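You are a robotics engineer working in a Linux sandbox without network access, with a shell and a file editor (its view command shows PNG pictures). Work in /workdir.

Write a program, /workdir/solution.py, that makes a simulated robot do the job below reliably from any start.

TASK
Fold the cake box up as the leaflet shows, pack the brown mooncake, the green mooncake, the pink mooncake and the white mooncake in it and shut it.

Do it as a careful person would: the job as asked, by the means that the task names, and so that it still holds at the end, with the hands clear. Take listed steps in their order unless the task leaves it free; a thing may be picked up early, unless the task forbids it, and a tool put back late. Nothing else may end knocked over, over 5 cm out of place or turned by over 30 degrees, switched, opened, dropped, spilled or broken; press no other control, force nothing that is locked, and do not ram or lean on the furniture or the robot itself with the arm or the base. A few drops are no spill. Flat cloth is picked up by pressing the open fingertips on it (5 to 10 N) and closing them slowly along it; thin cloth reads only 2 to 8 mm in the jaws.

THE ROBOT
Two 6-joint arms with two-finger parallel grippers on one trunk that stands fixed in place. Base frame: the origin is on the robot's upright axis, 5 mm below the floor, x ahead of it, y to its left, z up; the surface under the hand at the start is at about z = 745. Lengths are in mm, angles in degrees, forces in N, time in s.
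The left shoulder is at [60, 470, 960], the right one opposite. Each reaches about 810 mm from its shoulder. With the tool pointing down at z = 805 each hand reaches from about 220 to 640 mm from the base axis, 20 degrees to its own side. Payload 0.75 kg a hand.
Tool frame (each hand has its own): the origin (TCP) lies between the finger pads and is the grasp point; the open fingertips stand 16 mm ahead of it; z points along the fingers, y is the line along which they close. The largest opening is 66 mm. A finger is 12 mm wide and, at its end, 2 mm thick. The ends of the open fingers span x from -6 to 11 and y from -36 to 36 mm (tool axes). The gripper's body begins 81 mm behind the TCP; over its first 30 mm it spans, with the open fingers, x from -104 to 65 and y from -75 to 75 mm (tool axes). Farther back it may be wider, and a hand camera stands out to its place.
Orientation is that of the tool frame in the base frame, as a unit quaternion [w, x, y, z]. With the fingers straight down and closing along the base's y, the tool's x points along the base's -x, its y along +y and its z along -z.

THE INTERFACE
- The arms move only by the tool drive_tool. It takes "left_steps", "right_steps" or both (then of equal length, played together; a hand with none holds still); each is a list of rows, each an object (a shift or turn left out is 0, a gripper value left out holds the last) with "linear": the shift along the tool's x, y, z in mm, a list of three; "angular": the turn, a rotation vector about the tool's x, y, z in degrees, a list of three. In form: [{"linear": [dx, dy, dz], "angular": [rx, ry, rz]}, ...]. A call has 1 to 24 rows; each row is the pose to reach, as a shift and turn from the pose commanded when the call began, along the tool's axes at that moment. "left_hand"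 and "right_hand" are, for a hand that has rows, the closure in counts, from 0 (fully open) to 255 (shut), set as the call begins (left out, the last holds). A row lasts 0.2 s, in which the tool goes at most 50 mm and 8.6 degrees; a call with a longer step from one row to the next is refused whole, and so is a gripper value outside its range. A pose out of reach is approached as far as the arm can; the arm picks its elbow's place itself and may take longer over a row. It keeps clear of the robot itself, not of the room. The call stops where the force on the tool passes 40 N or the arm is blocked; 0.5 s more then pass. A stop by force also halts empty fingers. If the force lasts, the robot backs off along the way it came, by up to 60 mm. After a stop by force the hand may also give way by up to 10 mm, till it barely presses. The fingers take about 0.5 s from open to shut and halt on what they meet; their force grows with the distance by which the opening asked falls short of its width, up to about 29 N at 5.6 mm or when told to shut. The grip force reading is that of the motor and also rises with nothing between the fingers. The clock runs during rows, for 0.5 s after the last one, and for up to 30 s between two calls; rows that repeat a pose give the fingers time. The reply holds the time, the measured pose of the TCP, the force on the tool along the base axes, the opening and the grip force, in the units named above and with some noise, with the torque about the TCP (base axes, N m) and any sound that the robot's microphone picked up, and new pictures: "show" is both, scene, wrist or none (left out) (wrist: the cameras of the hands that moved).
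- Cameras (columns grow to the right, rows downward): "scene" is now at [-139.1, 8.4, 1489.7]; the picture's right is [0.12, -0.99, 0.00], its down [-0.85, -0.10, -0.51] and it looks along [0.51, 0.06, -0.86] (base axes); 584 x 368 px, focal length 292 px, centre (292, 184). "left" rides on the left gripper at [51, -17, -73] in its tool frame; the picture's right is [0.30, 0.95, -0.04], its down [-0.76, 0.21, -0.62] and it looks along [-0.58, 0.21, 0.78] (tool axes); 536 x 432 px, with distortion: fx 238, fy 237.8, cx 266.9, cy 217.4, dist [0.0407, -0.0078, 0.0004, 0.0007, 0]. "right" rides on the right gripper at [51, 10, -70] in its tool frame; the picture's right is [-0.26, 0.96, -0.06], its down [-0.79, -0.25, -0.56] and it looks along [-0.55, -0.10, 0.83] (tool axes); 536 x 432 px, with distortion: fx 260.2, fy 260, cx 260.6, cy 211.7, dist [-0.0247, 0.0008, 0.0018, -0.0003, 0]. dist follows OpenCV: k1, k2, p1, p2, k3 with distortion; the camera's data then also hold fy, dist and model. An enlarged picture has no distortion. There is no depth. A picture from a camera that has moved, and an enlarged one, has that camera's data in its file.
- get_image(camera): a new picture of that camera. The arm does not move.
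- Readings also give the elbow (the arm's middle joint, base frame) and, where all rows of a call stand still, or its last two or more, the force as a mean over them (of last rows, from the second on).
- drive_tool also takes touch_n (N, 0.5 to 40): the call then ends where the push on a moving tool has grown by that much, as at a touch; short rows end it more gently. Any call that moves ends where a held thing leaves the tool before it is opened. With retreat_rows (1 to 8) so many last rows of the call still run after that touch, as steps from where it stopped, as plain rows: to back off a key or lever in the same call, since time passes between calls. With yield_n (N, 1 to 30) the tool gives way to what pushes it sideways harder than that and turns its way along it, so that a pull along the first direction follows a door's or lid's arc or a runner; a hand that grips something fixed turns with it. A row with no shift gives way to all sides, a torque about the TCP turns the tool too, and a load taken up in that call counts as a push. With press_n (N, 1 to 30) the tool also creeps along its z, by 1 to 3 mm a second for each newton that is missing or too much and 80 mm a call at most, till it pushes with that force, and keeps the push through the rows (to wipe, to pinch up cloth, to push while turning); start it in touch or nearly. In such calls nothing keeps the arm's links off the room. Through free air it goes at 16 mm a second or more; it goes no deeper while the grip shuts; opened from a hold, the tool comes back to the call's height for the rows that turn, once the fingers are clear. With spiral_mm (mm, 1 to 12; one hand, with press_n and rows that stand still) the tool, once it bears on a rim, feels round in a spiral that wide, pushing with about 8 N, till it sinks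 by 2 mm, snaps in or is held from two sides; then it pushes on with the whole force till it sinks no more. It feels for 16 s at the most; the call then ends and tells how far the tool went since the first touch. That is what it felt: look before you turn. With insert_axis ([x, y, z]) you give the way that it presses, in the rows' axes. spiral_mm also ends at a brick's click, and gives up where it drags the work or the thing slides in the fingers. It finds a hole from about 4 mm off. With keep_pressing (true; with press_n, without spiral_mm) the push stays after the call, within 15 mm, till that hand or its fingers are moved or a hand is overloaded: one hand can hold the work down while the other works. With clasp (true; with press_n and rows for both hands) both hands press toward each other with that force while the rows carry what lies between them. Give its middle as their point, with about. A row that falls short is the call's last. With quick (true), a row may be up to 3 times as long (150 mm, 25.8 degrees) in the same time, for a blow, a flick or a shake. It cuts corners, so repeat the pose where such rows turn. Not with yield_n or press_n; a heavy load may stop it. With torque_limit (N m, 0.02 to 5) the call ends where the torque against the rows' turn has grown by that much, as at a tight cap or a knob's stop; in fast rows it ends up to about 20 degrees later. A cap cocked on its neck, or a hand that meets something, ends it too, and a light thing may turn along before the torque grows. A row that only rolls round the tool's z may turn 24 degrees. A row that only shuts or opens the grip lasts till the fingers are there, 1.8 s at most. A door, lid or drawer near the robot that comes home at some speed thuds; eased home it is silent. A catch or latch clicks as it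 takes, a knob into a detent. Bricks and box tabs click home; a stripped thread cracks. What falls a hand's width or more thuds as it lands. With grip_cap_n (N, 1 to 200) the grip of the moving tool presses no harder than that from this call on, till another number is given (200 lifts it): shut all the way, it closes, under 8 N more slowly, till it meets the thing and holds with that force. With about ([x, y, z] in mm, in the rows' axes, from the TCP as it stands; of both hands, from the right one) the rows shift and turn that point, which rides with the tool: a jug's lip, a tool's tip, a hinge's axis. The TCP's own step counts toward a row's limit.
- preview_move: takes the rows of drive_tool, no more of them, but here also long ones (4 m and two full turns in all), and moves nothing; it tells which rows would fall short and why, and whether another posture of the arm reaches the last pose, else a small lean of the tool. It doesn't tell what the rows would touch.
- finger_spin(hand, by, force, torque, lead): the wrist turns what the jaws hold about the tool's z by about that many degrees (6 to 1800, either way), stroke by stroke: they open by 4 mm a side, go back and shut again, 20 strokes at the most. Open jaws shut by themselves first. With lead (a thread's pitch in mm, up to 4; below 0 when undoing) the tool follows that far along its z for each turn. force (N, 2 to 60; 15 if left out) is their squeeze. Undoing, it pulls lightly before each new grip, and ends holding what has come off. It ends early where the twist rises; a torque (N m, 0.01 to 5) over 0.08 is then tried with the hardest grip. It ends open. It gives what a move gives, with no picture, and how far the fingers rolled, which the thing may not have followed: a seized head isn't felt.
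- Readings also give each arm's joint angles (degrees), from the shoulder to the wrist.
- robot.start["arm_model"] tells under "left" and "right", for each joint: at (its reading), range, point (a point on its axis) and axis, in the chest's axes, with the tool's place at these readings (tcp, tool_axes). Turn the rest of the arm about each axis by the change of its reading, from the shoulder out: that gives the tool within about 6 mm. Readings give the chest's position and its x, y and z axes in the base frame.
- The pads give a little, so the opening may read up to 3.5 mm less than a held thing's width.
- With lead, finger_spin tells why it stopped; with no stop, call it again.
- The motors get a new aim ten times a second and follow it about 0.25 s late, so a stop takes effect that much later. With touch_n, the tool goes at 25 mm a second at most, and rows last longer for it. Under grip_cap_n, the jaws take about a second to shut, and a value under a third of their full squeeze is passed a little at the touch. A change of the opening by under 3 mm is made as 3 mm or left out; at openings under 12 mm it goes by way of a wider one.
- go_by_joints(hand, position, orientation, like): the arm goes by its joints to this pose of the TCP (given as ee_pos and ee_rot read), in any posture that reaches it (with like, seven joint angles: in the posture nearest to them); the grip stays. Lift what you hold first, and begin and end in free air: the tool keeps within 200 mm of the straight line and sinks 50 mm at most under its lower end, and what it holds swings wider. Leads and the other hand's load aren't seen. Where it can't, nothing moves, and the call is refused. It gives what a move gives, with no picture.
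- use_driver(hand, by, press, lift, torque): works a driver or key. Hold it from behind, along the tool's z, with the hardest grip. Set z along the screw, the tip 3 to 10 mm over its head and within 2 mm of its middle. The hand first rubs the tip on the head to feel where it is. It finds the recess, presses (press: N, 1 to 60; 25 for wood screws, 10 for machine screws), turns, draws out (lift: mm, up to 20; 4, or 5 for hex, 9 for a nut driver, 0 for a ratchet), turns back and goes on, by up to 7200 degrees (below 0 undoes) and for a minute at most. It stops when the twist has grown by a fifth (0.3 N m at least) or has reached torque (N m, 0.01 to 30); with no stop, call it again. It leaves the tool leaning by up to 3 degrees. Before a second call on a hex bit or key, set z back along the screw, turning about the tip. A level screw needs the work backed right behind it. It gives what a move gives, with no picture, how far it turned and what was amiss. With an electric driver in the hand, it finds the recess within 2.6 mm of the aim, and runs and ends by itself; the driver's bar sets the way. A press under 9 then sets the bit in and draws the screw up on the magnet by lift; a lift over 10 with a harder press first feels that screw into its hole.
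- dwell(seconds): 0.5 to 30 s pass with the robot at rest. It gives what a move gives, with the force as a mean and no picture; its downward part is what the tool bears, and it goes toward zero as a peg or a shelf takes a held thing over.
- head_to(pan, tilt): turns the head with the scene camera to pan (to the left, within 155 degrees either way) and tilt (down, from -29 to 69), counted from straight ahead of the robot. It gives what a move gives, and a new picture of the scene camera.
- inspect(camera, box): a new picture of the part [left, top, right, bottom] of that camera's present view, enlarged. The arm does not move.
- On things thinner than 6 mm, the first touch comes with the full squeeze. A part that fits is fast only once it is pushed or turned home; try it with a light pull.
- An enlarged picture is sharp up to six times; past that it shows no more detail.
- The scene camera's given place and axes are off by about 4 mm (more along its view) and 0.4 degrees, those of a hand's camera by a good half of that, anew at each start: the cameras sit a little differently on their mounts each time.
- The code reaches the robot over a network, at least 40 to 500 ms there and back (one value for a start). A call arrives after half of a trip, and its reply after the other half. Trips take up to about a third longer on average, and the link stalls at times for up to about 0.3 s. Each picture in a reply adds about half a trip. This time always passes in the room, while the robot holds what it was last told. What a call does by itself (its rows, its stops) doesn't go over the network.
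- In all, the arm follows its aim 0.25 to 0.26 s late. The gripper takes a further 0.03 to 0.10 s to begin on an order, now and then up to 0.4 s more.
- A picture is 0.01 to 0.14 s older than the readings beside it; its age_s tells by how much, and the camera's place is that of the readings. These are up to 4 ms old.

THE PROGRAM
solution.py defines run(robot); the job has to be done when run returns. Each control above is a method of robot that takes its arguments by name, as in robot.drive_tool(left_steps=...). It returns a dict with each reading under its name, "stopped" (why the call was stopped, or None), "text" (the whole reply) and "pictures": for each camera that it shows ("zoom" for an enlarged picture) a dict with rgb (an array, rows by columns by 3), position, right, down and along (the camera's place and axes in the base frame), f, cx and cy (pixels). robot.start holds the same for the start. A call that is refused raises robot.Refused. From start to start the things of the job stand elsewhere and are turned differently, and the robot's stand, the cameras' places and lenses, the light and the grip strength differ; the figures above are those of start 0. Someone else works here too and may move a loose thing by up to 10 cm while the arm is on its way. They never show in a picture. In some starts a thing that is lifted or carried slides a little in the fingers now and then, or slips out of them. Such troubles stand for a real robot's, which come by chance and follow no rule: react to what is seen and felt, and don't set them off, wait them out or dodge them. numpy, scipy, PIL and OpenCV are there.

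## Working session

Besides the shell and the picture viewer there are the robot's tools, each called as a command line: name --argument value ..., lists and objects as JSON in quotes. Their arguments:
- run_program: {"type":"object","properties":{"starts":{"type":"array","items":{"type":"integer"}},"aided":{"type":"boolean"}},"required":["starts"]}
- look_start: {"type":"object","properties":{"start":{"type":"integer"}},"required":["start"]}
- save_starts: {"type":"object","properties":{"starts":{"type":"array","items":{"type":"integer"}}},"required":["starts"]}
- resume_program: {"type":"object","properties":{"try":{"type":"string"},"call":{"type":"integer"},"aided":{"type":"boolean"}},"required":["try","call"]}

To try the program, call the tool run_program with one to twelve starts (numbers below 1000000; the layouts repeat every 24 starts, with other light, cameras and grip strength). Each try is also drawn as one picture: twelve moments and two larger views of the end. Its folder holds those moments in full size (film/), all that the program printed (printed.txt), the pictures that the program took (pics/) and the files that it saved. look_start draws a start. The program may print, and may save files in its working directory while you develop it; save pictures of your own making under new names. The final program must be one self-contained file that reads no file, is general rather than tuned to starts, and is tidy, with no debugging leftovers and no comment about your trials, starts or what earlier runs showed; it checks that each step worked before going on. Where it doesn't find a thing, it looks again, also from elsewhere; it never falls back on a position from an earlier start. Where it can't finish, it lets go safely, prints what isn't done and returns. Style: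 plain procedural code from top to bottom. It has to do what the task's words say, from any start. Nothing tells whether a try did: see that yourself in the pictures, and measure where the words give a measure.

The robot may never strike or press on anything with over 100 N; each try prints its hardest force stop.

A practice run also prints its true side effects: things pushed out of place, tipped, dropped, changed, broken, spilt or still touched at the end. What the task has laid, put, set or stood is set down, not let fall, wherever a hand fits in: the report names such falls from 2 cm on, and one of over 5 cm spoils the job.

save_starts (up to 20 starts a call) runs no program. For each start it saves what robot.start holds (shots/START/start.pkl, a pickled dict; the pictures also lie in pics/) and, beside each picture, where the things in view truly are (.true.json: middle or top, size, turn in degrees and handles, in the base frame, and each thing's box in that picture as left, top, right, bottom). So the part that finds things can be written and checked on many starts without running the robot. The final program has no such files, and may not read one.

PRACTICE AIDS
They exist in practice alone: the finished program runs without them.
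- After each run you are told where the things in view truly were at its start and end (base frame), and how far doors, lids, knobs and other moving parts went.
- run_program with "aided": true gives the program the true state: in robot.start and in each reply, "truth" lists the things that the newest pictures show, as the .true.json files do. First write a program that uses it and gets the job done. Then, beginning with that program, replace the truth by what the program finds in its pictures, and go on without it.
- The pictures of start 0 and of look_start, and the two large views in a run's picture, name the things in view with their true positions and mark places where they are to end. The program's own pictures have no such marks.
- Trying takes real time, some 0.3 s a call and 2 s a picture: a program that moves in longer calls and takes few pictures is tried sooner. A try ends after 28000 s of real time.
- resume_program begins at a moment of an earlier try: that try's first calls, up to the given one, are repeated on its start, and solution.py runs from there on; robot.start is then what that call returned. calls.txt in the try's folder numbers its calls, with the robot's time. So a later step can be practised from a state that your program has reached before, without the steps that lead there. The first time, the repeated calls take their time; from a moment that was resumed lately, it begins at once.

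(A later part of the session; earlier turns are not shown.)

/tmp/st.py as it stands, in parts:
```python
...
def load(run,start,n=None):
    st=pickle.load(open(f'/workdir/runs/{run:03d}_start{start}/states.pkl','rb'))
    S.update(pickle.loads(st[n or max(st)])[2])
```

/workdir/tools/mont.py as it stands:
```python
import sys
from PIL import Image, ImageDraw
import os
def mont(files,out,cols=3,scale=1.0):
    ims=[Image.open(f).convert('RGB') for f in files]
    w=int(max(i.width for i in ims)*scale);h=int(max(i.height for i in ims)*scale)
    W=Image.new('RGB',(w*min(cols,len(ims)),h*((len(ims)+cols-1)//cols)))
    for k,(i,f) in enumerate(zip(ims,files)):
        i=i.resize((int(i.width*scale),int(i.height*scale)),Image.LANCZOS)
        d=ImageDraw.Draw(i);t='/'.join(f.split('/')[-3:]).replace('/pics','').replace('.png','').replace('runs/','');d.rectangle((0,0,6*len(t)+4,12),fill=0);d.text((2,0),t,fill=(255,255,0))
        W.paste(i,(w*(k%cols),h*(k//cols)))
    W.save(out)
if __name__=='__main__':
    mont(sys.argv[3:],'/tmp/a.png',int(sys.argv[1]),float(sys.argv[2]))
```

```bash
cd /workdir && cat src/c_vision.py src/d_look.py
```

```text
# ---------------------------------------------------------------- seeing the box

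def stated_pose(picture):
    u, _, vt = np.linalg.svd(np.stack([picture["right"], picture["down"], picture["along"]], 1))
    return pose(u @ vt, picture["position"])


def pixels(picture, C, points):
    """Where points lie in a picture taken from the camera pose C."""
    d = (np.asarray(points, float) - C[:3, 3]) @ C[:3, :3]
    z = np.maximum(d[..., 2], 1)
    x, y = d[..., 0] / z, d[..., 1] / z
    if picture.get("dist") is not None:
        k1, k2, p1, p2, k3 = picture["dist"]
        r = np.minimum(x * x + y * y, 3.5)
        g = 1 + r * (k1 + r * (k2 + r * k3))
        x, y = x * g + 2 * p1 * x * y + p2 * (r + 2 * x * x), y * g + p1 * (r + 2 * y * y) + 2 * p2 * x * y
    uv = [picture["cx"] - .5 + picture["f"] * x, picture["cy"] - .5 + picture.get("fy", picture["f"]) * y]
    return np.clip(np.stack(uv, -1), -5000, 5000)


def sample(image, uv):
    return cv2.remap(image.astype(np.float32), uv.astype(np.float32), None, cv2.INTER_LINEAR)


def blur(image, sigma):
    return cv2.GaussianBlur(image, (0, 0), sigma)


def disc(radius):
    return cv2.getStructuringElement(cv2.MORPH_ELLIPSE, (2 * radius + 1, 2 * radius + 1))


def redness(picture):
    """How much each pixel looks like the card (0 to 1), and where the dark robot is not in the way."""
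    red, green = (blur(picture["rgb"][..., k].astype(np.float32) + 1, .7) for k in (0, 1))
    table = green >= np.percentile(green, 80)
    red, green = red / np.median(red[table]), green / np.median(green[table])
    card = np.clip((1 - green / red) / .58, 0, 1)
    dark = blur(red, 1) < np.where(blur(card, 1) < .5, .4, .12)
    dark = cv2.dilate(cv2.erode(dark.astype(np.uint8), disc(2)), disc(5))
    return card, 1 - dark.astype(np.float32)


def draw_box(picture, C, angles):
    """The redness that a camera at C, in the box frame, would see of the box at these fold angles."""
    height, width = picture["rgb"].shape[:2]
    image = np.zeros((2 * height, 2 * width), np.float32)
    nearness = np.zeros_like(image)
    f, centre = 2 * picture["f"], 2 * np.array([picture["cx"], picture["cy"]]) - .5
    for name, faces in FACES.items():
        T = inv(C) @ folded(name, angles)
        for corners, normal, value in faces:
            p, n = at(T, corners), T[:3, :3] @ normal
            if n @ p[0] > -10:
                continue
            uv = centre + f * p[:, :2] / p[:, 2:]
            u0, v0 = np.maximum(uv.min(0), 0).astype(int)
            u1, v1 = np.minimum(uv.max(0) + 2, image.shape[::-1]).astype(int)
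            if u1 <= u0 or v1 <= v0:
                continue
            face = np.zeros((v1 - v0, u1 - u0), np.uint8)
            cv2.fillPoly(face, [np.round((uv - (u0, v0)) * 16).astype(np.int32)], 1, shift=4)
            n = n / (n @ p[0])
            near = np.add.outer(np.float32(n[1] * (np.arange(v0, v1) - centre[1]) / f + n[2]),
                                np.float32(n[0] * (np.arange(u0, u1) - centre[0]) / f)) * face
            image[v0:v1, u0:u1][near > nearness[v0:v1, u0:u1]] = value
            np.maximum(nearness[v0:v1, u0:u1], near, out=nearness[v0:v1, u0:u1])
    return cv2.resize(image, (width, height), interpolation=cv2.INTER_AREA)


def fit_box(picture, C, hidden, B, angles, search):
    """Fits the box's place and fold angles to a scene picture; search maps panels to the range of angles to try.

    Returns the pose, the angles and the share of the box's area that the fit leaves unexplained.
    """
    card, clear = redness(picture)
    clear[hidden > 0] = 0
    names = [name for name in angles if angles[name] or name in search]
    x = np.array([B[0, 3], B[1, 3], heading(B)] + [angles[name] for name in names], float)
    steps = np.array([1, 1, .3] + [.5 if name in ("back wall", "lid") else 1.5 for name in names])

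    def drawn(x):
        return draw_box(picture, inv(level(x[0], x[1], B[2, 3], x[2])) @ C, {**angles, **dict(zip(names, x[3:]))})

    def misfit(x, scale):
        d = cv2.resize((drawn(x) - card) * clear, None, fx=1 / scale, fy=1 / scale, interpolation=cv2.INTER_AREA)
        return blur(d, 1).ravel()

    def refine(x, count, scale):
        d = np.diag(steps * scale * .7)[:count]
        J = np.stack([misfit(x + e, scale) - misfit(x - e, scale) for e in d]) / 2
        H = J @ J.T + .3 / scale * np.eye(count)
        for _ in range(4):
            x = x - np.clip(np.linalg.solve(H, J @ misfit(x, scale)), -2, 2) @ d
        return x

    for scale in (16, 6, 2):
        for name, (low, high) in search.items():
            tried = np.tile(x, (int(high - low) // 4 + 2, 1))
            tried[:, 3 + names.index(name)] = np.linspace(low, high, len(tried))
            x = min(tried, key=lambda x: np.sum(misfit(x, 1) ** 2))
        x = refine(x, 3, scale)
    for scale in (2, 1):
        x = refine(x, len(x), scale)
    box = drawn(x) * clear
    unexplained = np.sum(np.abs(box - card) * cv2.dilate(box, disc(8)) * clear) / (box.sum() + 1)
    return level(x[0], x[1], B[2, 3], x[2]), {**angles, **dict(zip(names, x[3:]))}, unexplained


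def fit_camera(picture, C, angles, reach):
    """Fits a camera's pose in the box frame to the edges of the panels that lie flat, searched within reach pixels.

    Returns the pose and the weights of its errors, or None if too few edges are seen.
    """
    points = [(a + (b - a) * u, n) for name in PANELS if np.allclose(folded(name, angles), np.eye(4))
              for a, b, n in panel_edges(name) for u in np.arange(2, np.linalg.norm(b - a) - 1, 4) / np.linalg.norm(b - a)]
    points, normals = np.array([(p, n) for p, n in points if not on_blank(p + 5 * n)]).transpose(1, 0, 2)
    card, clear = redness(picture)
    layers = np.dstack([picture["rgb"][..., 0].astype(float) - picture["rgb"][..., 1], card, clear])
    v = np.zeros(6)
    for width in np.r_[np.geomspace(reach, 3, 7), 3]:
        uv = pixels(picture, C @ twist(v), points)
        along = pixels(picture, C @ twist(v), points + np.cross(Z, normals)) - uv
        along /= np.linalg.norm(along, axis=1, keepdims=True) + 1e-9
        across = along[:, ::-1] * (-1, 1)
        t = np.arange(-width - 3, width + 3.1, .5)
        line = uv[:, None] + t[:, None] * across[:, None]
        tone, red, free = sum(sample(layers, line + k * along[:, None]) for k in (-1, 0, 1)).transpose(2, 0, 1) / 3
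        t, drop = t[6:-6], tone[:, 4:-8] - tone[:, 8:-4]
        score = drop * (red[:, :-12] > .6) * (red[:, 12:] < .45) * (free[:, :-12] + free[:, 12:] > 1.99)
        score *= 1 - .5 * np.abs(t) / width
        k, i = np.arange(len(uv)), np.clip(score.argmax(1), 1, len(t) - 2)
        before, peak, after = drop[k, i - 1], drop[k, i], drop[k, i + 1]
        offset = t[i] + .25 * np.clip((before - after) / np.minimum(before - 2 * peak + after, -1e-3), -2, 2)
        found = score[k, i] > 8
        if found.sum() < 25:
            return None
        edge = (uv + offset[:, None] * across)[found]
        prior = np.diag([15.] * 3 + [4.] * 3) ** 2
        for _ in range(4):
            r = [np.sum((pixels(picture, C @ twist(v + e), points[found]) - edge) * across[found], 1)
                 for e in np.eye(7, 6) * .01]
            J, r = (r[:6] - r[6]) / .01, r[6]
            weight = 1 / (1 + (5 * r / width) ** 2) * (3 / width) ** 2
            H = (J * weight) @ J.T + inv(prior)
            v = v - np.linalg.solve(H, J @ (weight * r) + inv(prior) @ v)
    if np.median(np.abs(r)) > .6:
        return None
    play = np.diag([.3] * 3 + [.1] * 3) * (picture.get("dist") is not None)
    return C @ twist(v), np.linalg.cholesky(inv(inv(H) + play ** 2)).T


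def zoom(points):
    """An enlarged scene picture that holds these points of the base frame."""
    uv = pixels(S["scene"], stated_pose(S["scene"]), points)
    size = np.array(S["scene"]["rgb"].shape[1::-1])
    half = size * np.clip(np.max(np.ptp(uv, axis=0) / size), 1 / 6, 1) / 2
    middle = np.clip((uv.min(0) + uv.max(0)) / 2, half, size - half)
    box = np.r_[middle - half, middle + half].round().astype(int).tolist()
    return S["robot"].inspect(camera="scene", box=box)["pictures"]["zoom"]


def camera(name, q, errors):
    """The true pose of the scene camera, or of a hand's camera at the joint readings q."""
    if name == "scene":
        return S["mount"][name] @ twist(errors[name])
    return true_pose(name, q, errors[name]) @ S["mount"][name] @ twist(errors[name][12:])


def box_corners(angles):
    return np.vstack([at(folded(name, angles), faces[-1][0]) for name, faces in FACES.items()])


def hidden_by_arms(picture, C):
    hidden = np.zeros(picture["rgb"].shape[:2], np.uint8)
    for hand in HANDS:
        T, elbow, wrist = forward(hand, read_joints(hand))
        for p in np.linspace([shoulder(hand), elbow, wrist], [elbow, wrist, at(T, -110 * Z)], 12).reshape(-1, 3):
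            radius = 42 * picture["f"] / max(at(inv(C), p)[2], 100)
            cv2.circle(hidden, pixels(picture, C, p).astype(int), int(radius), 1, -1)
    return hidden


def look(search=None):
    """Measures where the box is and how it is folded; search maps panels to the range their angle may be in."""
    search, C = search or {}, camera("scene", None, S["errors"])
    S["angles"].update({name: np.mean(span) for name, span in search.items()})
    for margin in (1.15, 1.6, 1.15):
        picture = zoom(at(S["box"], margin * np.r_[box_corners(S["angles"]), [[110, 0, 60], [-110, 0, 0]]]))
        before = S["box"]
        S["box"], S["angles"], S["misfit"] = fit_box(picture, C, hidden_by_arms(picture, C), before, S["angles"], search)
        if S["misfit"] < .2 and apart(before, S["box"])[0] < 30:
            break
    return picture


def plane(xs, ys, z):
    return np.stack([*np.meshgrid(xs, ys), np.full((len(ys), len(xs)), z)], -1)


def find_blank():
    """Turns the head till it sees the flat blank, and finds where that lies, roughly."""
    for pan, tilt in ((10, 52), (25, 52), (-10, 52)):
        S["reply"] = S["robot"].head_to(pan=pan, tilt=tilt)
        picture = S["scene"] = S["reply"]["pictures"]["scene"]
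        S["mount"]["scene"] = stated_pose(picture)
        card, clear = redness(picture)
        points = plane(np.arange(-100, 1100, 6), np.arange(-800, 1000, 6), S["box"][2, 3])
        evidence = sample((card - .5) * clear, pixels(picture, stated_pose(picture), points))
        matches = []
        for turn in range(-180, 180, 3):
            shape = np.zeros((111, 111), np.float32)
            for panel in PANELS.values():
                cv2.fillPoly(shape, [np.int32(panel["outline"] @ rot(Z, turn)[:2, :2].T / 6 + 55.5)], 1)
            _, score, _, (i, j) = cv2.minMaxLoc(cv2.filter2D(evidence, -1, shape / shape.sum()))
            matches.append((score, *points[j, i], turn))
        if max(matches)[0] > .25:
            S["box"] = level(*max(matches)[1:])
            return
    raise RuntimeError("the flat blank isn't to be seen")


# ---------------------------------------------------------------- calibration

# Likely errors of an arm (joints, stand, camera) and of the scene camera.
ARM_ERRORS = [1.2, .6, .6, 3, 2, 3] + [5, 2.5, 2, .25, .25, .01] + [2, 2, 3.5, .25, .25, .25]
SCENE_ERRORS = [4, 4, 7, .4, .4, .4]


def viewpoints(hand, count):
    """Varied poses above the blank, in the base frame, from which the hand's camera sees it."""
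    chance = np.random.default_rng(len(S["views"]))
    eye = inv(TIP) @ S["mount"][hand]
    middle, poses = at(S["box"], [0, 60 * SIDE[hand] - 40, 0]), []
    for k in range(20000):
        R = rot([*chance.normal(size=2), 0], chance.uniform(0, 35)) @ tool(-50 * SIDE[hand], 10, chance.uniform(-160, 160))
        sight = R @ eye[:3, 2]
        p = middle + chance.normal(size=3) * (50, 50, 0) - sight * chance.uniform(180, 320 + .03 * k) - R @ eye[:3, 3]
        clear = p[2] > S["box"][2, 3] + 70 and 300 < p[0] < S["box"][0, 3] + 60
        if clear and sight[2] < -.45 and reachable(hand, pose(R, p)):
            poses.append(pose(R, p))
        if len(poses) == count:
            break
    return sorted(poses, key=lambda T: joints_for(hand, T @ inv(TIP))[5])


def calibrate(reach):
    """Shows the flat blank to all three cameras, and fits their errors and the arms' to all views so far."""
    views, places = S["views"], S["places"]
    pictures = [("scene", None, look())]
    for hand in HANDS:
        rise(hand, 100)
        for T in viewpoints(hand, 10):
            swing(hand, inv(S["box"]) @ T, gap=66, rest=1, show="wrist")
            pictures.append((hand, read_joints(hand), S["reply"]["pictures"][hand]))
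        park(hand)
        if not places:
            mounts = [untwist(inv(S["mount"][hand]) @ inv(forward(hand, q)[0]) @ stated_pose(picture))
                      for name, q, picture in pictures if name == hand]
            S["mount"][hand] = S["mount"][hand] @ twist(np.mean(mounts, 0))
    before = S["box"]
    pictures.append(("scene", None, look()))
    if apart(before, S["box"])[0] > 4:
        return False
    for name, q, picture in pictures:
        if name != "scene":
            q = (q + joints_for(name, stated_pose(picture) @ inv(S["mount"][name]))) / 2
        fit = fit_camera(picture, inv(S["box"]) @ camera(name, q, S["errors"]), S["angles"], reach)
        fit = fit and fit_camera(picture, fit[0], S["angles"], 4)
        if fit:
            views.append((name, q, len(places), *fit))
    places.append([*S["box"][:2, 3], heading(S["box"])])
    spread = np.array(2 * ARM_ERRORS + SCENE_ERRORS)

    def unpack(x):
        boxes = [level(u, v, x[42], turn) for u, v, turn in x[43:].reshape(-1, 3)]
        return {"left": x[:18], "right": x[18:36], "scene": x[36:42]}, boxes

    def misses(x):
        errors, boxes = unpack(x)
        return np.concatenate([x[:42] / spread] + [weights @ untwist(inv(boxes[k] @ C) @ camera(name, q, errors))
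                                                   for name, q, k, C, weights in views])

    guess = np.r_[S["errors"]["left"], S["errors"]["right"], S["errors"]["scene"], S["box"][2, 3], np.ravel(places)]
    S["errors"], boxes = unpack(least_squares(misses, guess, loss="soft_l1", x_scale="jac", ftol=1e-5).x)
    S["box"] = boxes[-1]
    return all(sum(view[0] == name for view in views) >= least for name, least in (("left", 6), ("right", 6), ("scene", 1)))


# ---------------------------------------------------------------- seeing the table and the cakes

# The cakes' colours, as the logarithms of red over green and blue over green against the table's.
CAKES = {"brown": (.75, -.6), "green": (-.2, -.55), "pink": (.45, .1), "white": (.03, -.03)}
CAKE_TOP = 23
TABLE_X, TABLE_Y = np.arange(150, 850, 2), np.arange(-560, 700, 2)


def flower(radius, turn):
    """The pattern pressed into a mooncake's top, at a pixel a millimetre."""
    k = (np.arange(-22, 23) + 1j * np.arange(-22, 23)[:, None]) / radius
    rings = [(0, .76), (0, .14)] + [(.43 * np.exp(1j * np.radians(turn + a)), .2) for a in range(0, 360, 60)]
    lines = -np.exp(-np.min([(abs(k - c) - r) ** 2 for c, r in rings], 0) * radius ** 2 / 2.4).astype(np.float32)
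    return lines - blur(lines, 2)


FLOWERS = [flower(radius, turn) for radius in (22.5, 24, 25.5, 27) for turn in range(0, 60, 10)]


def find_flowers(picture, C, xs, ys):
    """The mooncakes' tops in this part of the base frame, as pairs of a score and a point."""
    points = plane(xs, ys, S["box"][2, 3] + CAKE_TOP)
    grey = blur(sample(np.log(picture["rgb"].mean(2) + 20), pixels(picture, C, points)), .6)
    lines = np.tanh((grey - blur(grey, 2)) / .06) + np.float32(.01)
    score = np.pad(np.max([cv2.matchTemplate(lines, f, cv2.TM_CCORR_NORMED) for f in FLOWERS], 0), 22)
    found = []
    while score.max() > .3:
        _, best, _, (i, j) = cv2.minMaxLoc(score)
        found.append((best, points[j, i]))
        cv2.circle(score, (i, j), 40, 0, -1)
    return found


def survey():
    """With the arms aside, finds the box, the bare part of the table and the mooncakes."""
    park(*HANDS)
    look()
    C, z = camera("scene", None, S["errors"]), S["box"][2, 3] - CARD
    points = plane(TABLE_X, TABLE_Y, z)
    top, found = np.zeros(points.shape[:2] + (5,), np.float32), []
    for low, high in ((130, 650), (-440, 200)):
        picture = zoom([(x, y, z) for x in (230, 780) for y in (low, high)])
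        uv = pixels(picture, C, points)
        seen = sample(np.ones(picture["rgb"].shape[:2]), uv) > .999
        top[seen] = np.dstack([sample(blur(picture["rgb"].astype(np.float32), .7), uv),
                               sample(np.dstack(redness(picture)), uv)])[seen]
        found += find_flowers(picture, C, np.arange(190, 800), np.arange(low - 60, high + 60))
    tone = blur(np.log(top[..., :3] + 20), 1)
    smooth = np.linalg.norm(np.gradient(tone, axis=(0, 1)), axis=0).max(2) < .022
    count, patches = cv2.connectedComponents(cv2.erode(np.uint8(smooth & (top[..., 3] < .4)), disc(8)))
    beside = (np.linalg.norm(points - S["box"][:3, 3], axis=2) < 330) & (top[..., 4] > .5) & (patches > 0)
    beside &= np.ptp(tone - np.median(tone[beside], 0), axis=2) < .12
    S["bare"] = cv2.dilate(np.uint8(np.bincount(patches[beside], minlength=count)[patches] > 1500), disc(8))
    S["table"] = cv2.convexHull(np.r_[S["table"], np.float32(points[S["bare"] > 0][:, None, :2])])
    cakes = []
    for _, p in sorted(found, key=lambda item: -item[0]):
        if inside(S["table"], p) > -30 and all(np.linalg.norm(p - other) > 38 for other in cakes):
            cakes.append(p)
    behind = [C[:3, 3] + (p - C[:3, 3]) * (z - C[2, 3]) / (p[2] - C[2, 3]) for p in cakes[:4]]
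    tones = [tone[np.linalg.norm(points - p, axis=2) < 15].mean(0) - np.median(tone[beside], 0) for p in behind]
    unlike = [[np.hypot(*(t[::2] - t[1] - colour)) for colour in CAKES.values()] for t in tones]
    S["cakes"] = {list(CAKES)[j]: cakes[i] for i, j in zip(*linear_sum_assignment(np.reshape(unlike, (-1, 4))))}


def inside(outline, p):
    """How far a point lies inside an outline; negative outside."""
    return cv2.pointPolygonTest(outline, (float(p[0]), float(p[1])), True)


def table_edge(x, y, direction):
    """Where one leaves the table on going from a point in a direction."""
    p = np.array([x, y, 0.])
    while inside(S["table"], p) > 0:
        p += 2 * direction
    return p
```

```bash
cd /workdir && cat src/e_cakes.py; cat dev/harness.py; cat tools/b.py; cat tools/r.sh
```

```text
# ---------------------------------------------------------------- handling the cakes

# Points on the open fingers and the camera, from the fingertips.
HAND = np.vstack([np.linspace((7 * u, 35 * v, 0), (24 * u, 57 * v, -56), 7) for u in (-1, 0, 1) for v in (-1, 1)]
                 + [(x, y, -76) for x in (30, 62) for y in (-25, 0, 25)])
GRIP_HEIGHT = 12
PACKING = {"brown": (33, 36), "green": (-33, 36), "pink": (33, -24), "white": (-33, -24)}


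def cake_at(name):
    """The middle of a cake's underside, in the box frame."""
    return np.r_[at(inv(S["box"]), S["cakes"][name])[:2], -CARD]


def cake_grip(hand, name, p, tilt, azimuths):
    """The roomiest reachable pose for holding this cake at a point, or None."""
    grips = []
    for azimuth in azimuths:
        T = pose(tool(azimuth, tilt), p + GRIP_HEIGHT * Z)
        points = at(T, HAND)
        room = [np.maximum(np.hypot(*(points - cake_at(other))[:, :2].T), points[:, 2]).min() - 26
                for other in S["cakes"] if other != name]
        if S["angles"]["left side"]:
            room.append(np.max(np.abs(points) - (90, 80, 52), axis=1).min())
        room = min(room + [15])
        if room > 2 and reachable(hand, S["box"] @ T):
            grips.append((abs(readings_for(hand, T)[5]) / 30 - room, T))
    return min(grips, key=lambda grip: grip[0])[1] if grips else None


def table_grip(hand, name, p, tilt):
    return cake_grip(hand, name, p, tilt, facing(hand, p) + np.arange(-110, 111, 10))


def centred(hand, T):
    """Hovers over a cake till the hand's camera sees it lie still below; returns the grip, or None if it has gone."""
    for _ in range(4):
        move(hand, shift(50 * Z) @ T, rest=1, show="wrist")
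        p = at(S["box"], T[:3, 3])
        C = camera(hand, read_joints(hand), S["errors"])
        found = find_flowers(S["reply"]["pictures"][hand], C, *(p[:2, None] + np.arange(-42, 43)))
        if not found:
            break
        off = (at(inv(S["box"]), found[0][1]) - T[:3, 3]) * (1, 1, 0)
        T = shift(off) @ T
        if np.linalg.norm(off) < 4:
            return T
    return None


def carry(hand, pick, put):
    """Takes a cake gently and sets it down elsewhere; the next survey tells whether it got there."""
    rise(hand)
    swing(hand, shift(90 * Z) @ pick, gap=66)
    pick = centred(hand, pick)
    if pick is None:
        return
    move(hand, shift(25 * Z) @ pick, pick, mm=10)
    move(hand, gap=0, grip_cap_n=4, rest=3)
    if 38 < opening(hand) < 58:
        over = (65 if S["angles"]["left side"] else 38) * Z
        move(hand, shift(over) @ pick, mm=15, loaded=True)
        if opening(hand) > 38:
            move(hand, shift(over) @ put, loaded=True)
            move(hand, shift(8 * Z) @ put, shift(4 * Z) @ put, put, mm=15, loaded=True)
    move(hand, gap=max(opening(hand), 45) + 9, rest=1)
    move(hand, here(hand) @ shift(-40 * Z), mm=15)


def set_aside(names, lane):
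    """Moves one of these cakes to a bare spot off the lane, handy for the right hand if that can be."""
    points = plane(TABLE_X, TABLE_Y, S["box"][2, 3] - CARD)[::8, ::8]
    spots = [p for p in points[cv2.erode(S["bare"], disc(20), borderValue=0)[::8, ::8] > 0]
             if inside(lane, p) < -45 and all(np.linalg.norm(p - other) > 85 for other in S["cakes"].values())]
    plans = []
    for name, hand, tilt in product(names, HANDS, (20, 32, 44)):
        pick = table_grip(hand, name, cake_at(name), tilt)
        if pick is None:
            continue
        near = [p for p in spots if reachable(hand, pose(tool(bearing(*(p - shoulder(hand))[:2]), tilt), p))]
        costs = [10 * max(np.hypot(*(p - shoulder("right"))[:2]), 560) + np.linalg.norm(p - S["cakes"][name]) for p in near]
        for k in np.argsort(costs)[:8]:
            put = table_grip(hand, name, at(inv(S["box"]), near[k]), tilt)
            if put is not None:
                plans.append((costs[k] + 30 * tilt, hand, pick, put))
                break
    if not plans:
        raise RuntimeError(f"there is no way to move the {names[0]} mooncake")
    _, hand, pick, put = min(plans, key=lambda plan: plan[0])
    attempt([hand], carry, hand, pick, put)


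def clear_lane(*stations):
    """Moves the cakes out of the box's way to these stations, and out of the hands' way there."""
    for _ in range(10):
        survey()
        way = [S["box"]] + [S["stations"][name] for name in stations]
        points = [at(between(A, B, u), box_corners(S["angles"])) for A, B in zip(way, way[1:]) for u in (0, .5, 1)]
        points.append(at(S["stations"]["middle"], [(-95, -335, 0), (95, -335, 0)]))
        lane = cv2.convexHull(np.float32(np.vstack(points)[:, :2]))
        names = [name for name, p in S["cakes"].items() if inside(lane, p) > -35]
        if not names:
            return
        set_aside(names, lane)
    raise RuntimeError("the mooncakes stay in the box's way")


def packed(name):
    return np.all(np.abs(cake_at(name)) < (64, 54, 10))


def pack_cakes():
    for _ in range(16):
        survey()
        name = next((name for name in CAKES if not packed(name)), None)
        if name is None:
            return
        for tilt in (20, 25) + (32,) * (PACKING[name][1] > 0):
            pick, put = table_grip("right", name, cake_at(name), tilt), pose(tool(90, tilt), [*PACKING[name], GRIP_HEIGHT])
            if pick is not None and reachable("right", S["box"] @ put):
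                attempt(["right"], carry, "right", pick, put)
                break
        else:
            set_aside([name], cv2.convexHull(np.float32(at(S["box"], 1.5 * box_corners(S["angles"]))[:, :2])))
    raise RuntimeError(f"the {name} mooncake isn't in the box")


# ================================================================ development harness
import pickle, sys, time, traceback
np.set_printoptions(suppress=True, precision=1, linewidth=200)
SHORT = {'left side': 'LS', 'right side': 'RS', 'left front ear': 'LF', 'right front ear': 'RF', 'left back ear': 'LB', 'right back ear': 'RB', 'front wall': 'FW', 'wall top': 'WT',
         'inner wall': 'IW', 'back wall': 'BW', 'lid': 'LID', 'left wing': 'LW', 'right wing': 'RW', 'lid flap': 'FL'}
H = {'n': 0, 'truth': {}, 'states': {}, 't0': time.time(), 'looks': []}
CFG = dict(spy=(), first=0, last=99, state=None)


def say(*a):
    with open('report.txt', 'a') as f:
        print(*a, file=f)


def fmt(v, n=0):
    return ','.join(f'{x:.{n}f}' for x in v)


def felt(h):
    q = read_joints(h)
    e = q - joints_for(h, H['cmd'][h])
    e = e - np.clip(e, *slack(h, q))
    J = np.stack([np.radians(give(h, q, f)) * STIFFNESS for f in np.eye(3)], 1)
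    w = np.array([.15, 2.5, 1.5, .3, .15, 1])
    return np.linalg.lstsq(J / w[:, None], np.radians(e) * STIFFNESS / w, rcond=None)[0] @ S['box'][:3, :3]


def stack():
    f, out = sys._getframe(1), []
    while f:
        out.append((f.f_code.co_name, f.f_lineno))
        f = f.f_back
    return out


def where():
    skip = {'where', 'move', 'move_both', 'h_move_both', 'h_look', 'swing', 'drive', 'call', 'look', 'zoom', 'rise', 'jump', 'wait', 'stack'}
    return next(f'{n}:{l}' for n, l in stack() if n not in skip)


class Proxy:
    def __init__(self, robot):
        self.robot, self.start, self.Refused = robot, robot.start, robot.Refused

    def __getattr__(self, name):
        def call(**kw):
            try:
                r = getattr(self.robot, name)(**kw)
            except self.Refused as e:
                say(H['n'], '!! REFUSED', where(), name, e)
                raise
            H['n'] += 1
            for t in r.get('truth') or []:
                H['truth'][t['name'].replace('cake box ', '').replace('lid wing', 'wing')] = dict(t, n=H['n'])
            odd = [l for l in r['text'].split('\n') if 'heard' in l or 'out of reach' in l]
            if r.get('stopped') or odd:
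                say(H['n'], '!!', where(), (r.get('stopped') or '')[:110], *[o[:150] for o in odd])
            return r
        return call


def true_angles():
    T = H['truth']
    return ' '.join(f"{v}{T[k]['now']:.0f}" for k, v in SHORT.items() if k in T and T[k]['n'] >= H['n'] - 2 and abs(T[k]['now']) > .5)


def true_box():
    b = H['truth'].get('cake box')
    if not b or b['n'] != H['n']:
        return ''
    return f"box {fmt(at(inv(S['box']), b['centre']))} y{b['yaw'] - heading(S['box']):.0f} t{b['tilt']}"


_move_both, _look, _survey, _attempt, _calibrate, _plan = move_both, look, survey, attempt, calibrate, plan_stations


def h_move_both(ways, gaps=None, *a, **k):
    _move_both(ways, gaps, *a, **k)
    H['cmd'] = S['command']
    low = [h for h in HANDS if (h in ways or h in (gaps or {})) and (here(h)[2, 3] < 75 or any(n in CFG['spy'] for n, _ in stack()))]
    if not low:
        return
    s = f"{H['n']} . {where()}"
    for h in low:
        p = here(h)[:3, 3]
        s += f" | {h[0]} {fmt(p, 1)} e {fmt(p - (inv(S['box']) @ S['aim'][h])[:3, 3], 1)} g{opening(h):.0f}/{S['reply'][h + '_grip_force']:.0f} F {fmt(felt(h))}"
    if any(n in CFG['spy'] for n, _ in stack()):
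        zoom(at(S['box'], CFG.get('eye', 1.1 * np.r_[box_corners(S['angles']), [[110, 0, 80], [-110, 0, 0]]])))
        s += ' | ' + true_angles() + ' ' + true_box()
    say(s)


def h_look(search=None):
    before = (S['box'], dict(S['angles']))
    p = _look(search)
    T = H['truth']
    s = ' '.join(f"{v}{S['angles'][k]:.0f}" + (f"({T[k]['now']:.0f})" if k in T and T[k]['n'] >= H['n'] - 2 and abs(T[k]['now'] - S['angles'][k]) > 2.5 else '')
                 for k, v in SHORT.items() if S['angles'][k] or (k in T and abs(T[k]['now']) > 2.5))
    say(f"{H['n']} L {where()} t{S['reply']['t']:.0f} at {fmt(S['box'][:2, 3])},{heading(S['box']):.0f} m{S['misfit']:.2f} {s} | {true_box()}")
    C = camera('scene', None, S['errors'])
    H['looks'].append(dict(n=H['n'], pic={k: v for k, v in p.items()}, C=C, hidden=np.packbits(hidden_by_arms(p, C)), before=before, search=search, box=S['box'], angles=dict(S['angles']), truth=dict(T)))
    return p


def h_survey(*a):
    _survey(*a)
    T = H['truth']
    say(f"{H['n']} S", ' '.join(f"{k} {fmt(p[:2])}" + (f"({fmt(p[:2] - T[k + ' mooncake']['centre'][:2])})" if k + ' mooncake' in T else '') for k, p in S['cakes'].items()))


def h_attempt(hands, skill, *a):
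    def wrapped(*a):
        try:
            return skill(*a)
        except RuntimeError as e:
            say(H['n'], '!! attempt failed', skill.__name__, str(e)[:80])
            raise
    return _attempt(hands, wrapped, *a)


def h_calibrate(reach):
    ok = _calibrate(reach)
    b = H['truth'].get('cake box')
    say(H['n'], 'C', ok, [sum(v[0] == n for v in S['views']) for n in ('left', 'right', 'scene')], *(fmt(S['errors'][h][:6], 1) for h in HANDS), f"z {S['box'][2, 3]:.1f}", b and b['centre'][2] + 1.5)
    return ok


def h_plan():
    _plan()
    say(H['n'], 'P', *(f'{k} {fmt(T[:2, 3])}' for k, T in S['stations'].items()))


move_both, look, survey, attempt, calibrate, plan_stations = h_move_both, h_look, h_survey, h_attempt, h_calibrate, h_plan


def checkpoint(k):
    keep = {a: b for a, b in S.items() if a not in ('robot', 'reply', 'scene', 'bare')}
    keep['scene'] = {a: b for a, b in S['scene'].items() if a != 'rgb'}
    H['states'][H['n']] = pickle.dumps((k, H['n'], keep))
    pickle.dump(H['states'], open('states.pkl', 'wb'))
    say(f"{H['n']} == step {k} t{S['reply']['t']:.0f} real {time.time() - H['t0']:.0f}")


def run(robot):
    proxy, first = Proxy(robot), 0
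    try:
        if CFG['state']:
            first, H['n'], keep = pickle.loads(CFG['state'])
            S.update(keep, robot=proxy)
            S['scene']['rgb'] = np.zeros((368, 584, 3), np.uint8)
            wait(.5)
        else:
            begin(proxy)
        for k, (name, step) in enumerate(STEPS):
            if first <= k <= CFG['last']:
                globals()[step.__name__]()
                checkpoint(k + 1)
        print('done')
    except Exception as e:
        print('FAILED', H['n'], repr(e)[:150])
        say(H['n'], '!! FAILED', traceback.format_exc() if not isinstance(e, RuntimeError) else e)
    pickle.dump(H['looks'], open('looks.pkl', 'wb'))
"""b.py final | b.py [spy=a,b] [last=N] [from=RUN:START:CALL] [x=file]"""
import sys,glob,pickle
src=''.join(open(f).read() for f in sorted(glob.glob('/workdir/src/*.py')))
a=dict(x.split('=') for x in sys.argv[1:] if '=' in x)
if 'final' not in sys.argv:
    src+=open('/workdir/dev/harness.py').read()
    if 'spy' in a: src+=f"\nCFG['spy']={a['spy'].split(',')}\n"
    if 'last' in a: src+=f"\nCFG['last']={a['last']}\n"
    if 'eye' in a: src+=f"\nCFG['eye']={a['eye']}\n"
    if 'from' in a:
        r,s,c=a['from'].split(':')
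        src+=f"\nCFG['state']={pickle.load(open(f'/workdir/runs/{int(r):03d}_start{s}/states.pkl','rb'))[int(c)]!r}\n"
    if 'x' in a: src+=open('/workdir/dev/'+a['x']+'.py').read()
compile(src,'solution.py','exec')
open('/workdir/solution.py','w').write(src)
print(len(src.split('\n')),'lines')
# r.sh RUN START FROM TO [pattern]
cd /workdir; awk -v a=$3 -v b=$4 '$1>=a && $1<=b' runs/$(printf %03d $1)_start$2/report.txt | grep -E "${5:-.}" | sed -E "s/(${DROP:-LF|RF})-?[0-9]+(\([0-9-]+\))? //g; s/ [a-z_]+:([0-9]+)/ \1/" | cut -c1-${W:-175}
```

```bash
cd /workdir && DROP='LF|RF' W=175 sh tools/r.sh 055 13 660 760; ls runs/055_start13/pics | tail -30
```

```text
781_zoom.json
781_zoom.png
784_zoom.json
784_zoom.png
789_zoom.json
789_zoom.png
791_zoom.json
791_zoom.png
795_zoom.json
795_zoom.png
797_zoom.json
797_zoom.png
799_zoom.json
799_zoom.png
801_zoom.json
801_zoom.png
803_zoom.json
803_zoom.png
805_zoom.json
805_zoom.png
807_zoom.json
807_zoom.png
809_zoom.json
809_zoom.png
813_zoom.json
813_zoom.png
815_zoom.json
815_zoom.png
819_zoom.json
819_zoom.png
```

```bash
cd /workdir && DROP='LF|RF' W=200 sh tools/r.sh 55 13 660 740; ls runs/055_start13/pics | grep png | tr '\n' ' '
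```

```text
667 L 983 t1183 at 388,-18,-1 m0.02 LS88 RS91 LB84 RB84 FW90 WT98(84) IW93 LW92 RW93 FL58 | box -4,-0,-1 y-0 t0
667 == step 5 t1183 real 1181
668 . 1196 | r 26.9,-102.5,98.4 e -3.1,0.5,-1.6 g11/0 F -1,-1,-1 | LS89 RS89 LB84 RB84 FW90 WT84 IW95 LW93 FL59 box -4,-0,-1 y-0 t0
670 . 1197 | r 29.7,-79.3,51.7 e -0.3,-0.3,-0.3 g11/0 F -3,-4,-2 | LS89 RS89 LB84 RB84 FW90 WT84 IW95 box -4,-0,-1 y-0 t0
672 . 1198 | r 30.9,-73.9,50.9 e 0.9,-0.9,-1.1 g11/0 F -3,-3,-2 | LS89 RS89 LB84 RB84 FW90 WT84 IW95 box -3,1,-1 y-0 t0
674 . 1199 | r 31.2,-73.4,46.2 e 1.2,-0.4,-0.8 g13/5 F 0,0,4 | LS89 RS89 LB84 RB84 FW90 WT84 IW95 box -3,2,-1 y-0 t0
676 . 1218 | l -0.4,310.6,60.0 e -0.4,1.4,0.5 g20/0 F -2,1,-2 | LS89 RS89 LB84 RB84 FW90 WT84 IW95 LW93 RW91 FL59 box -3,2,-1 y-0 t0
678 . 1219 | l 0.9,282.2,16.7 e 0.9,-0.4,-0.4 g20/0 F -1,0,0 | RS89 FW90 WT84 IW95 LW93 RW91 FL59 box -3,2,-1 y-0 t0
680 . 1220 | l 2.6,282.3,15.8 e 2.6,-0.4,-1.3 g2/14 F -1,0,-1 | RS89 FW90 WT84 IW95 LW93 RW91 FL60 box -3,2,-1 y-0 t0
683 . 1221 | l 19.5,119.9,174.8 e 19.5,-11.8,-17.1 g2/14 F -1,1,-31 | RS89 FW90 WT84 IW95 LID68 LW93 RW91 FL42 box 4,3,-1 y-4 t0
685 . 1222 | l 1.2,243.6,118.1 e 1.2,-0.2,0.6 g2/14 F 0,0,1 | RS89 FW89 WT84 IW95 LID24 LW93 RW91 FL56 box -2,4,-0 y1 t1
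687 . 1223 | l 0.6,243.4,118.1 e 0.6,-0.4,0.6 g24/0 F 0,-0,-0 | RS89 FW89 WT84 IW95 LID24 LW93 RW91 FL56 box -2,3,-0 y1 t1
689 . 1224 | l 2.1,242.3,166.3 e 2.1,-0.7,-1.2 g24/0 F 1,-0,-2 | LS89 RS89 FW89 WT84 IW95 LID24 LW93 RW91 FL56 box -2,3,-0 y1 t0
691 L 1244 t1212 at 389,-15,-0 m0.02 LS88 RS90 LB84 RB85 FW90 WT97(84) IW92(95) BW17 LID18(24) LW92 RW93 FL58(56) | box -3,0,-0 y0 t0
692 . 1235 | l -18.4,290.7,189.5 e 1.6,0.7,-0.5 g0/17 F -0,-0,-3 | LS89 RS89 RB84 FW89 WT84 IW95 LID24 RW91 FL56 box -3,0,-1 y0 t0
694 . 1236 | l -19.0,243.8,62.5 e 1.0,0.8,-0.6 g0/17 F -5,3,-0 | LS89 RS89 RB84 FW89 WT84 IW95 LID24 LW93 RW91 FL56 box -3,0,-1 y0 t0
697 . 1237 | l -13.7,64.9,128.5 e 6.3,6.5,1.3 g0/17 F -2,6,2 | RS89 FW90 WT84 IW95 LID70 LW93 RW91 FL56 box -1,-3,-1 y-1 t0
701 . 1247 | l -18.4,267.0,125.7 e 1.6,1.5,-0.5 g0/18 F 1,-1,-0 | LS89 RS89 FW90 WT84 IW95 LID35 LW93 RW91 FL56 box -1,-3,-1 y-1 t0
703 . 1204 | r 32.4,-138.9,84.9 e 0.9,-1.0,-1.2 g11/0 F 3,3,-1 | LS89 RS89 FW90 WT84 IW95 LID33 LW93 RW91 FL56 box -2,-9,-1 y-1 t0
708 L 1255 t1247 at 390,-24,1 m0.05 LS88 RS89 LB81(84) RB85 FW92 WT94(84) IW90(95) BW30(17) LID18 LW93 RW96 FL65(56) | box -3,0,-1 y-2 t0
709 . 1196 | r 25.2,-102.8,97.8 e -4.8,0.2,-2.2 g11/0 F -2,-2,-2 | LS89 RS89 LB84 RB84 FW90 WT84 IW95 BW17 LW93 FL56 box -3,0,-1 y-2 t0
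711 . 1197 | r 29.3,-79.7,51.4 e -0.7,-0.7,-0.6 g11/0 F -1,-1,-3 | LS89 RS89 LB84 RB84 FW90 WT84 IW95 BW17 box -3,0,-1 y-2 t0
713 . 1198 | r 29.3,-73.3,50.9 e -0.7,-0.3,-1.1 g11/0 F 0,0,-2 | LS89 RS89 LB84 RB84 FW90 WT84 IW95 BW17 box -2,2,-1 y-1 t0
715 . 1199 | r 29.7,-74.1,46.1 e -0.3,-1.1,-0.9 g13/6 F 1,1,4 | LS89 RS89 LB84 RB84 FW90 WT84 IW95 BW17 box -2,2,-1 y-1 t0
717 . 1235 | l -19.6,291.0,189.8 e 0.4,1.0,-0.2 g0/17 F -3,2,-5 | LS89 RS89 LB84 RB84 FW90 WT84 IW95 BW17 LID33 FL56 box -2,2,-1 y-1 t0
719 . 1236 | l -19.3,225.6,97.4 e 0.7,1.4,-1.5 g0/17 F -2,2,1 | LS89 RS89 RB84 FW90 WT84 IW95 LID33 LW93 RW91 FL56 box -2,2,-1 y-1 t0
722 . 1237 | l -10.6,65.8,127.8 e 9.4,7.4,0.6 g0/17 F -4,10,2 | RS89 FW90 WT84 IW95 LID70 LW93 RW91 FL56 box 3,-2,-1 y-2 t0
726 . 1247 | l -17.6,266.0,125.2 e 2.4,0.4,-1.1 g0/18 F 3,-2,-1 | LS89 RS89 FW90 WT84 IW95 LID36 LW93 RW91 FL56 box 4,-2,-1 y-2 t0
728 . 1204 | r 37.0,-140.1,86.0 e 2.3,-2.2,0.1 g11/0 F 2,1,-1 | LS89 RS89 FW90 WT84 IW95 LID34 LW93 RW91 FL56 box 3,-7,-1 y-2 t0
733 L 1255 t1288 at 394,-30,1 m0.06 LS89 RS88 LB82 RB86 FW91 WT97(84) IW89(95) BW34(19) LID18 LW98 RW98 FL62(56) | box -1,-1,-1 y-2 t0
734 . 1196 | r 25.6,-103.6,100.0 e -4.4,-0.6,0.0 g11/0 F -3,-3,-3 | LS89 RS89 LB84 RB84 FW90 WT84 IW95 BW19 FL56 box -1,-1,-1 y-2 t0
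736 . 1197 | r 30.2,-79.4,51.7 e 0.2,-0.4,-0.3 g11/0 F -1,-1,-2 | LS89 RS89 LB84 RB84 FW90 WT84 IW95 BW19 box -1,-1,-1 y-2 t0
738 . 1198 | r 29.5,-73.0,51.6 e -0.5,-0.0,-0.4 g11/0 F -0,-0,-2 | LS89 RS89 LB84 RB84 FW90 WT84 IW95 BW19 box -0,2,-1 y-1 t0
740 . 1199 | r 29.8,-73.7,46.2 e -0.2,-0.7,-0.8 g13/4 F 3,4,4 | LS89 RS89 LB84 RB84 FW90 WT84 IW95 BW19 box -0,3,-1 y-1 t0
449_zoom.png 450_zoom.png 451_zoom.png 483_zoom.png 485_zoom.png 487_zoom.png 489_zoom.png 491_zoom.png 493_zoom.png 496_zoom.png 498_zoom.png 500_zoom.png 502_zoom.png 504_zoom.png 506_zoom.png 508_zoom.png 510_zoom.png 512_zoom.png 514_zoom.png 516_zoom.png 518_zoom.png 520_zoom.png 522_zoom.png 524_zoom.png 525_zoom.png 527_zoom.png 529_zoom.png 531_zoom.png 533_zoom.png 535_zoom.png 537_zoom.png 539_zoom.png 541_zoom.png 544_zoom.png 546_zoom.png 548_zoom.png 550_zoom.png 552_zoom.png 557_zoom.png 585_zoom.png 609_zoom.png 623_zoom.png 654_zoom.png 678_zoom.png 708_zoom.png 727_zoom.png 729_zoom.png 731_zoom.png 733_zoom.png 735_zoom.png 737_zoom.png 739_zoom.png 741_zoom.png 745_zoom.png 747_zoom.png 749_zoom.png 751_zoom.png 752_zoom.png 754_zoom.png 756_zoom.png 759_zoom.png 763_zoom.png 765_zoom.png 769_zoom.png 771_zoom.png 773_zoom.png 775_zoom.png 777_zoom.png 779_zoom.png 781_zoom.png 784_zoom.png 789_zoom.png 791_zoom.png 795_zoom.png 797_zoom.png 799_zoom.png 801_zoom.png 803_zoom.png 805_zoom.png 807_zoom.png 809_zoom.png 813_zoom.png 815_zoom.png 819_zoom.png 
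```

```bash
cd /workdir && tail -5 runs/055_start13/calls.txt | cut -c1-150; tail -3 runs/055_start13/report.txt | cut -c1-150; ls runs/055_start13; python3 tools/mont.py 2 1.3 runs/055_start13/pics/{727,731,745,751}_zoom.png
```

```text
753 1321.1 s inspect
754 1324.7 s drive_tool
755 1325.7 s drive_tool
756 1328.7 s drive_tool
757 1328.8 s inspect
752 . unbrace:1204 | r 35.7,-138.6,86.2 e 1.6,-1.2,-0.2 g11/0 F 2,1,-1 | LS89 RS89 LF90 RF90 FW90 WT84 IW95 LID34 LW93 RW91 FL56 box 5,-2,-1 y-2 t0
757 L raise_back_wall:1255 t1329 at 401,-34,1 m0.06 LS89 RS89 LF91 RF82(90) LB78(84) RB84 FW94(90) WT101(84) IW92(95) BW34(19) LID18 LW103 RW97 FL60(5
757 !! FAILED the back wall doesn't stay up
calls.txt
film
film.png
looks.pkl
pics
printed.txt
report.txt
solution.py
states.pkl
```

View /tmp/a.png

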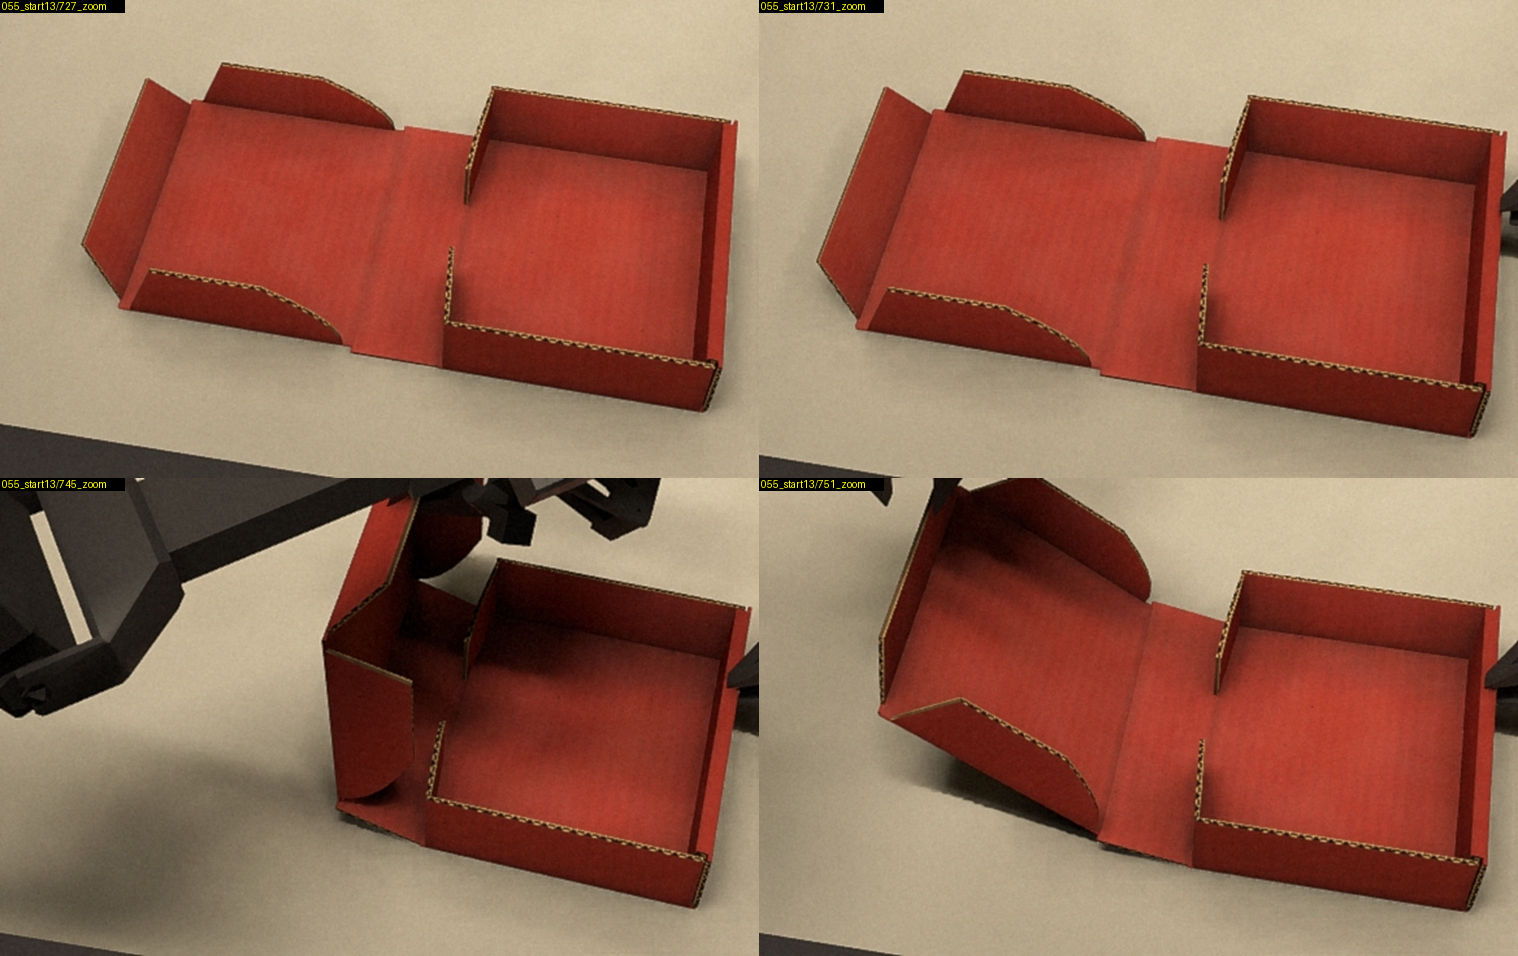

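```bash
cd /workdir && python3 tools/mont.py 2 1.5 runs/055_start13/pics/{745,759}_zoom.png; cat runs/055_start13/printed.txt | cut -c1-600 | head -20; python3 - <<'E'
import pickle
L=pickle.load(open('runs/055_start13/looks.pkl','rb'))
for l in L[-4:]:
    print(l['n'],{k:(v.get('now'),v['n']) for k,v in l['truth'].items() if k in('back wall','lid','left back ear','right back ear')})
print(L[-1]['truth']['back wall'])
E
ls dev; grep -n "def lid1" -A40 dev/*.py | head -70
```

```text
FAILED 757 RuntimeError("the back wall doesn't stay up")
691 {'left back ear': (83.9, 675), 'right back ear': (84.1, 675), 'back wall': (0.0, 675), 'lid': (23.8, 691)}
708 {'left back ear': (84.3, 706), 'right back ear': (84.5, 706), 'back wall': (17.3, 706), 'lid': (32.8, 704)}
733 {'left back ear': (84.3, 731), 'right back ear': (84.5, 731), 'back wall': (19.0, 731), 'lid': (34.2, 729)}
757 {'left back ear': (84.3, 755), 'right back ear': (84.5, 755), 'back wall': (19.2, 755), 'lid': (33.7, 753)}
{'name': 'cake box back wall', 'centre': [402.0, 69.0, 751.0], 'moves': 'turns', 'axis': [1.0, -0.02, 0.0], 'pivot': [401.0, 44.0, 742.0], 'now': 19.2, 'shut_open': [90.0, 0.0], 'n': 755}
e1.py
e10.py
e11.py
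e12.py
e13.py
e14.py
e15.py
e16.py
e17.py
e18.py
e19.py
e2.py
e20.py
e21.py
e3.py
e4.py
e5.py
e6.py
e7.py
e8.py
e9.py
harness.py
lib0.py
lib1.py
lib2.py
lib3.py
vis0.py
dev/lib3.py:202:def lid1():
dev/lib3.py-203-    h = 'left'
dev/lib3.py-204-    G = one(h)
dev/lib3.py-205-    f = ang('lid flap')
dev/lib3.py-206-    R0 = best_roll(h, axes(-Z, Y), [0, 270, 20])
dev/lib3.py-207-    Q = lambda t, up=0: flappose(.62 * t, .38 * t, f) @ pose(rot(X, -88) @ R0, [0, 22 + up, 0])
dev/lib3.py-208-    G(Q(0, 50), joint=True, g=20, mm=45, deg=8)
dev/lib3.py-209-    G(Q(0), mm=15)
dev/lib3.py-210-    G(g=0, grip_cap_n=15, hold=2, tag='grip')
dev/lib3.py-211-    for t in (25, 50, 75):
dev/lib3.py-212-        G([Q(u) for u in np.linspace(t - 25, t, 5)[1:]], tag=f't{t} {clearance():.0f}', look=True)
dev/lib3.py-213-    wait(4, 'held')
dev/lib3.py-214-    G([Q(u) for u in np.linspace(75, 33, 6)[1:]], tag='back', look=True)
dev/lib3.py-215-    G(g=24, hold=2, grip_cap_n=200)
dev/lib3.py-216-    G(Q(33, 50))
dev/lib3.py-217-    see()
dev/lib3.py-218-
dev/lib3.py-219-
dev/lib3.py-220-def lid2():
dev/lib3.py-221-    h = 'left'
dev/lib3.py-222-    G = one(h)
dev/lib3.py-223-    R = tool(-75, 50, 0)
dev/lib3.py-224-    b, l = ang('back wall'), ang('lid')
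dev/lib3.py-225-    Q = lambda b, l, r, d=0: pose(R, at(lidpose(b, l), [-20, r, -1.5 - d]))
dev/lib3.py-226-    G([pose(R, [-20, 290, 190])], joint=True, g=0, mm=45, deg=8)
dev/lib3.py-227-    G([Q(b, l, 175, 30), Q(b, l, 125, 25)], mm=15, tag='under', look=True)
dev/lib3.py-228-    for b, l, r, d in ((38, 15, 115, 12), (55, 18, 100, 4), (75, 22, 85, 3), (89, 30, 80, 3), (89, 45, 80, 3), (89, 60, 80, 2)):
dev/lib3.py-229-        G(Q(b, l, r, d), mm=8, tag=f'{b},{l} {clearance():.0f}', look=True)
dev/lib3.py-230-    T = here('right')
dev/lib3.py-231-    one('right')([pose(T[:3, :3], T[:3, 3] + [0, -5, 8]), pose(T[:3, :3], T[:3, 3] + [0, -60, 40])], mm=10)
dev/lib3.py-232-    see()
dev/lib3.py-233-
dev/lib3.py-234-
dev/lib3.py-235-def lid3():
dev/lib3.py-236-    h = 'right'
dev/lib3.py-237-    G, L = one('right'), one('left')
dev/lib3.py-238-    b, l, f = ang('back wall'), ang('lid'), ang('lid flap')
dev/lib3.py-239-    R0 = best_roll(h, axes(-Z, -Y), [20, -70, 50])
dev/lib3.py-240-
dev/lib3.py-241-    def Q(b, l, f, d=0, rho=None):
dev/lib3.py-242-        A, C = at(lidpose(b, l), [20, 122, -2]), at(flappose(b, l, f), [20, 23, -1.5])
```

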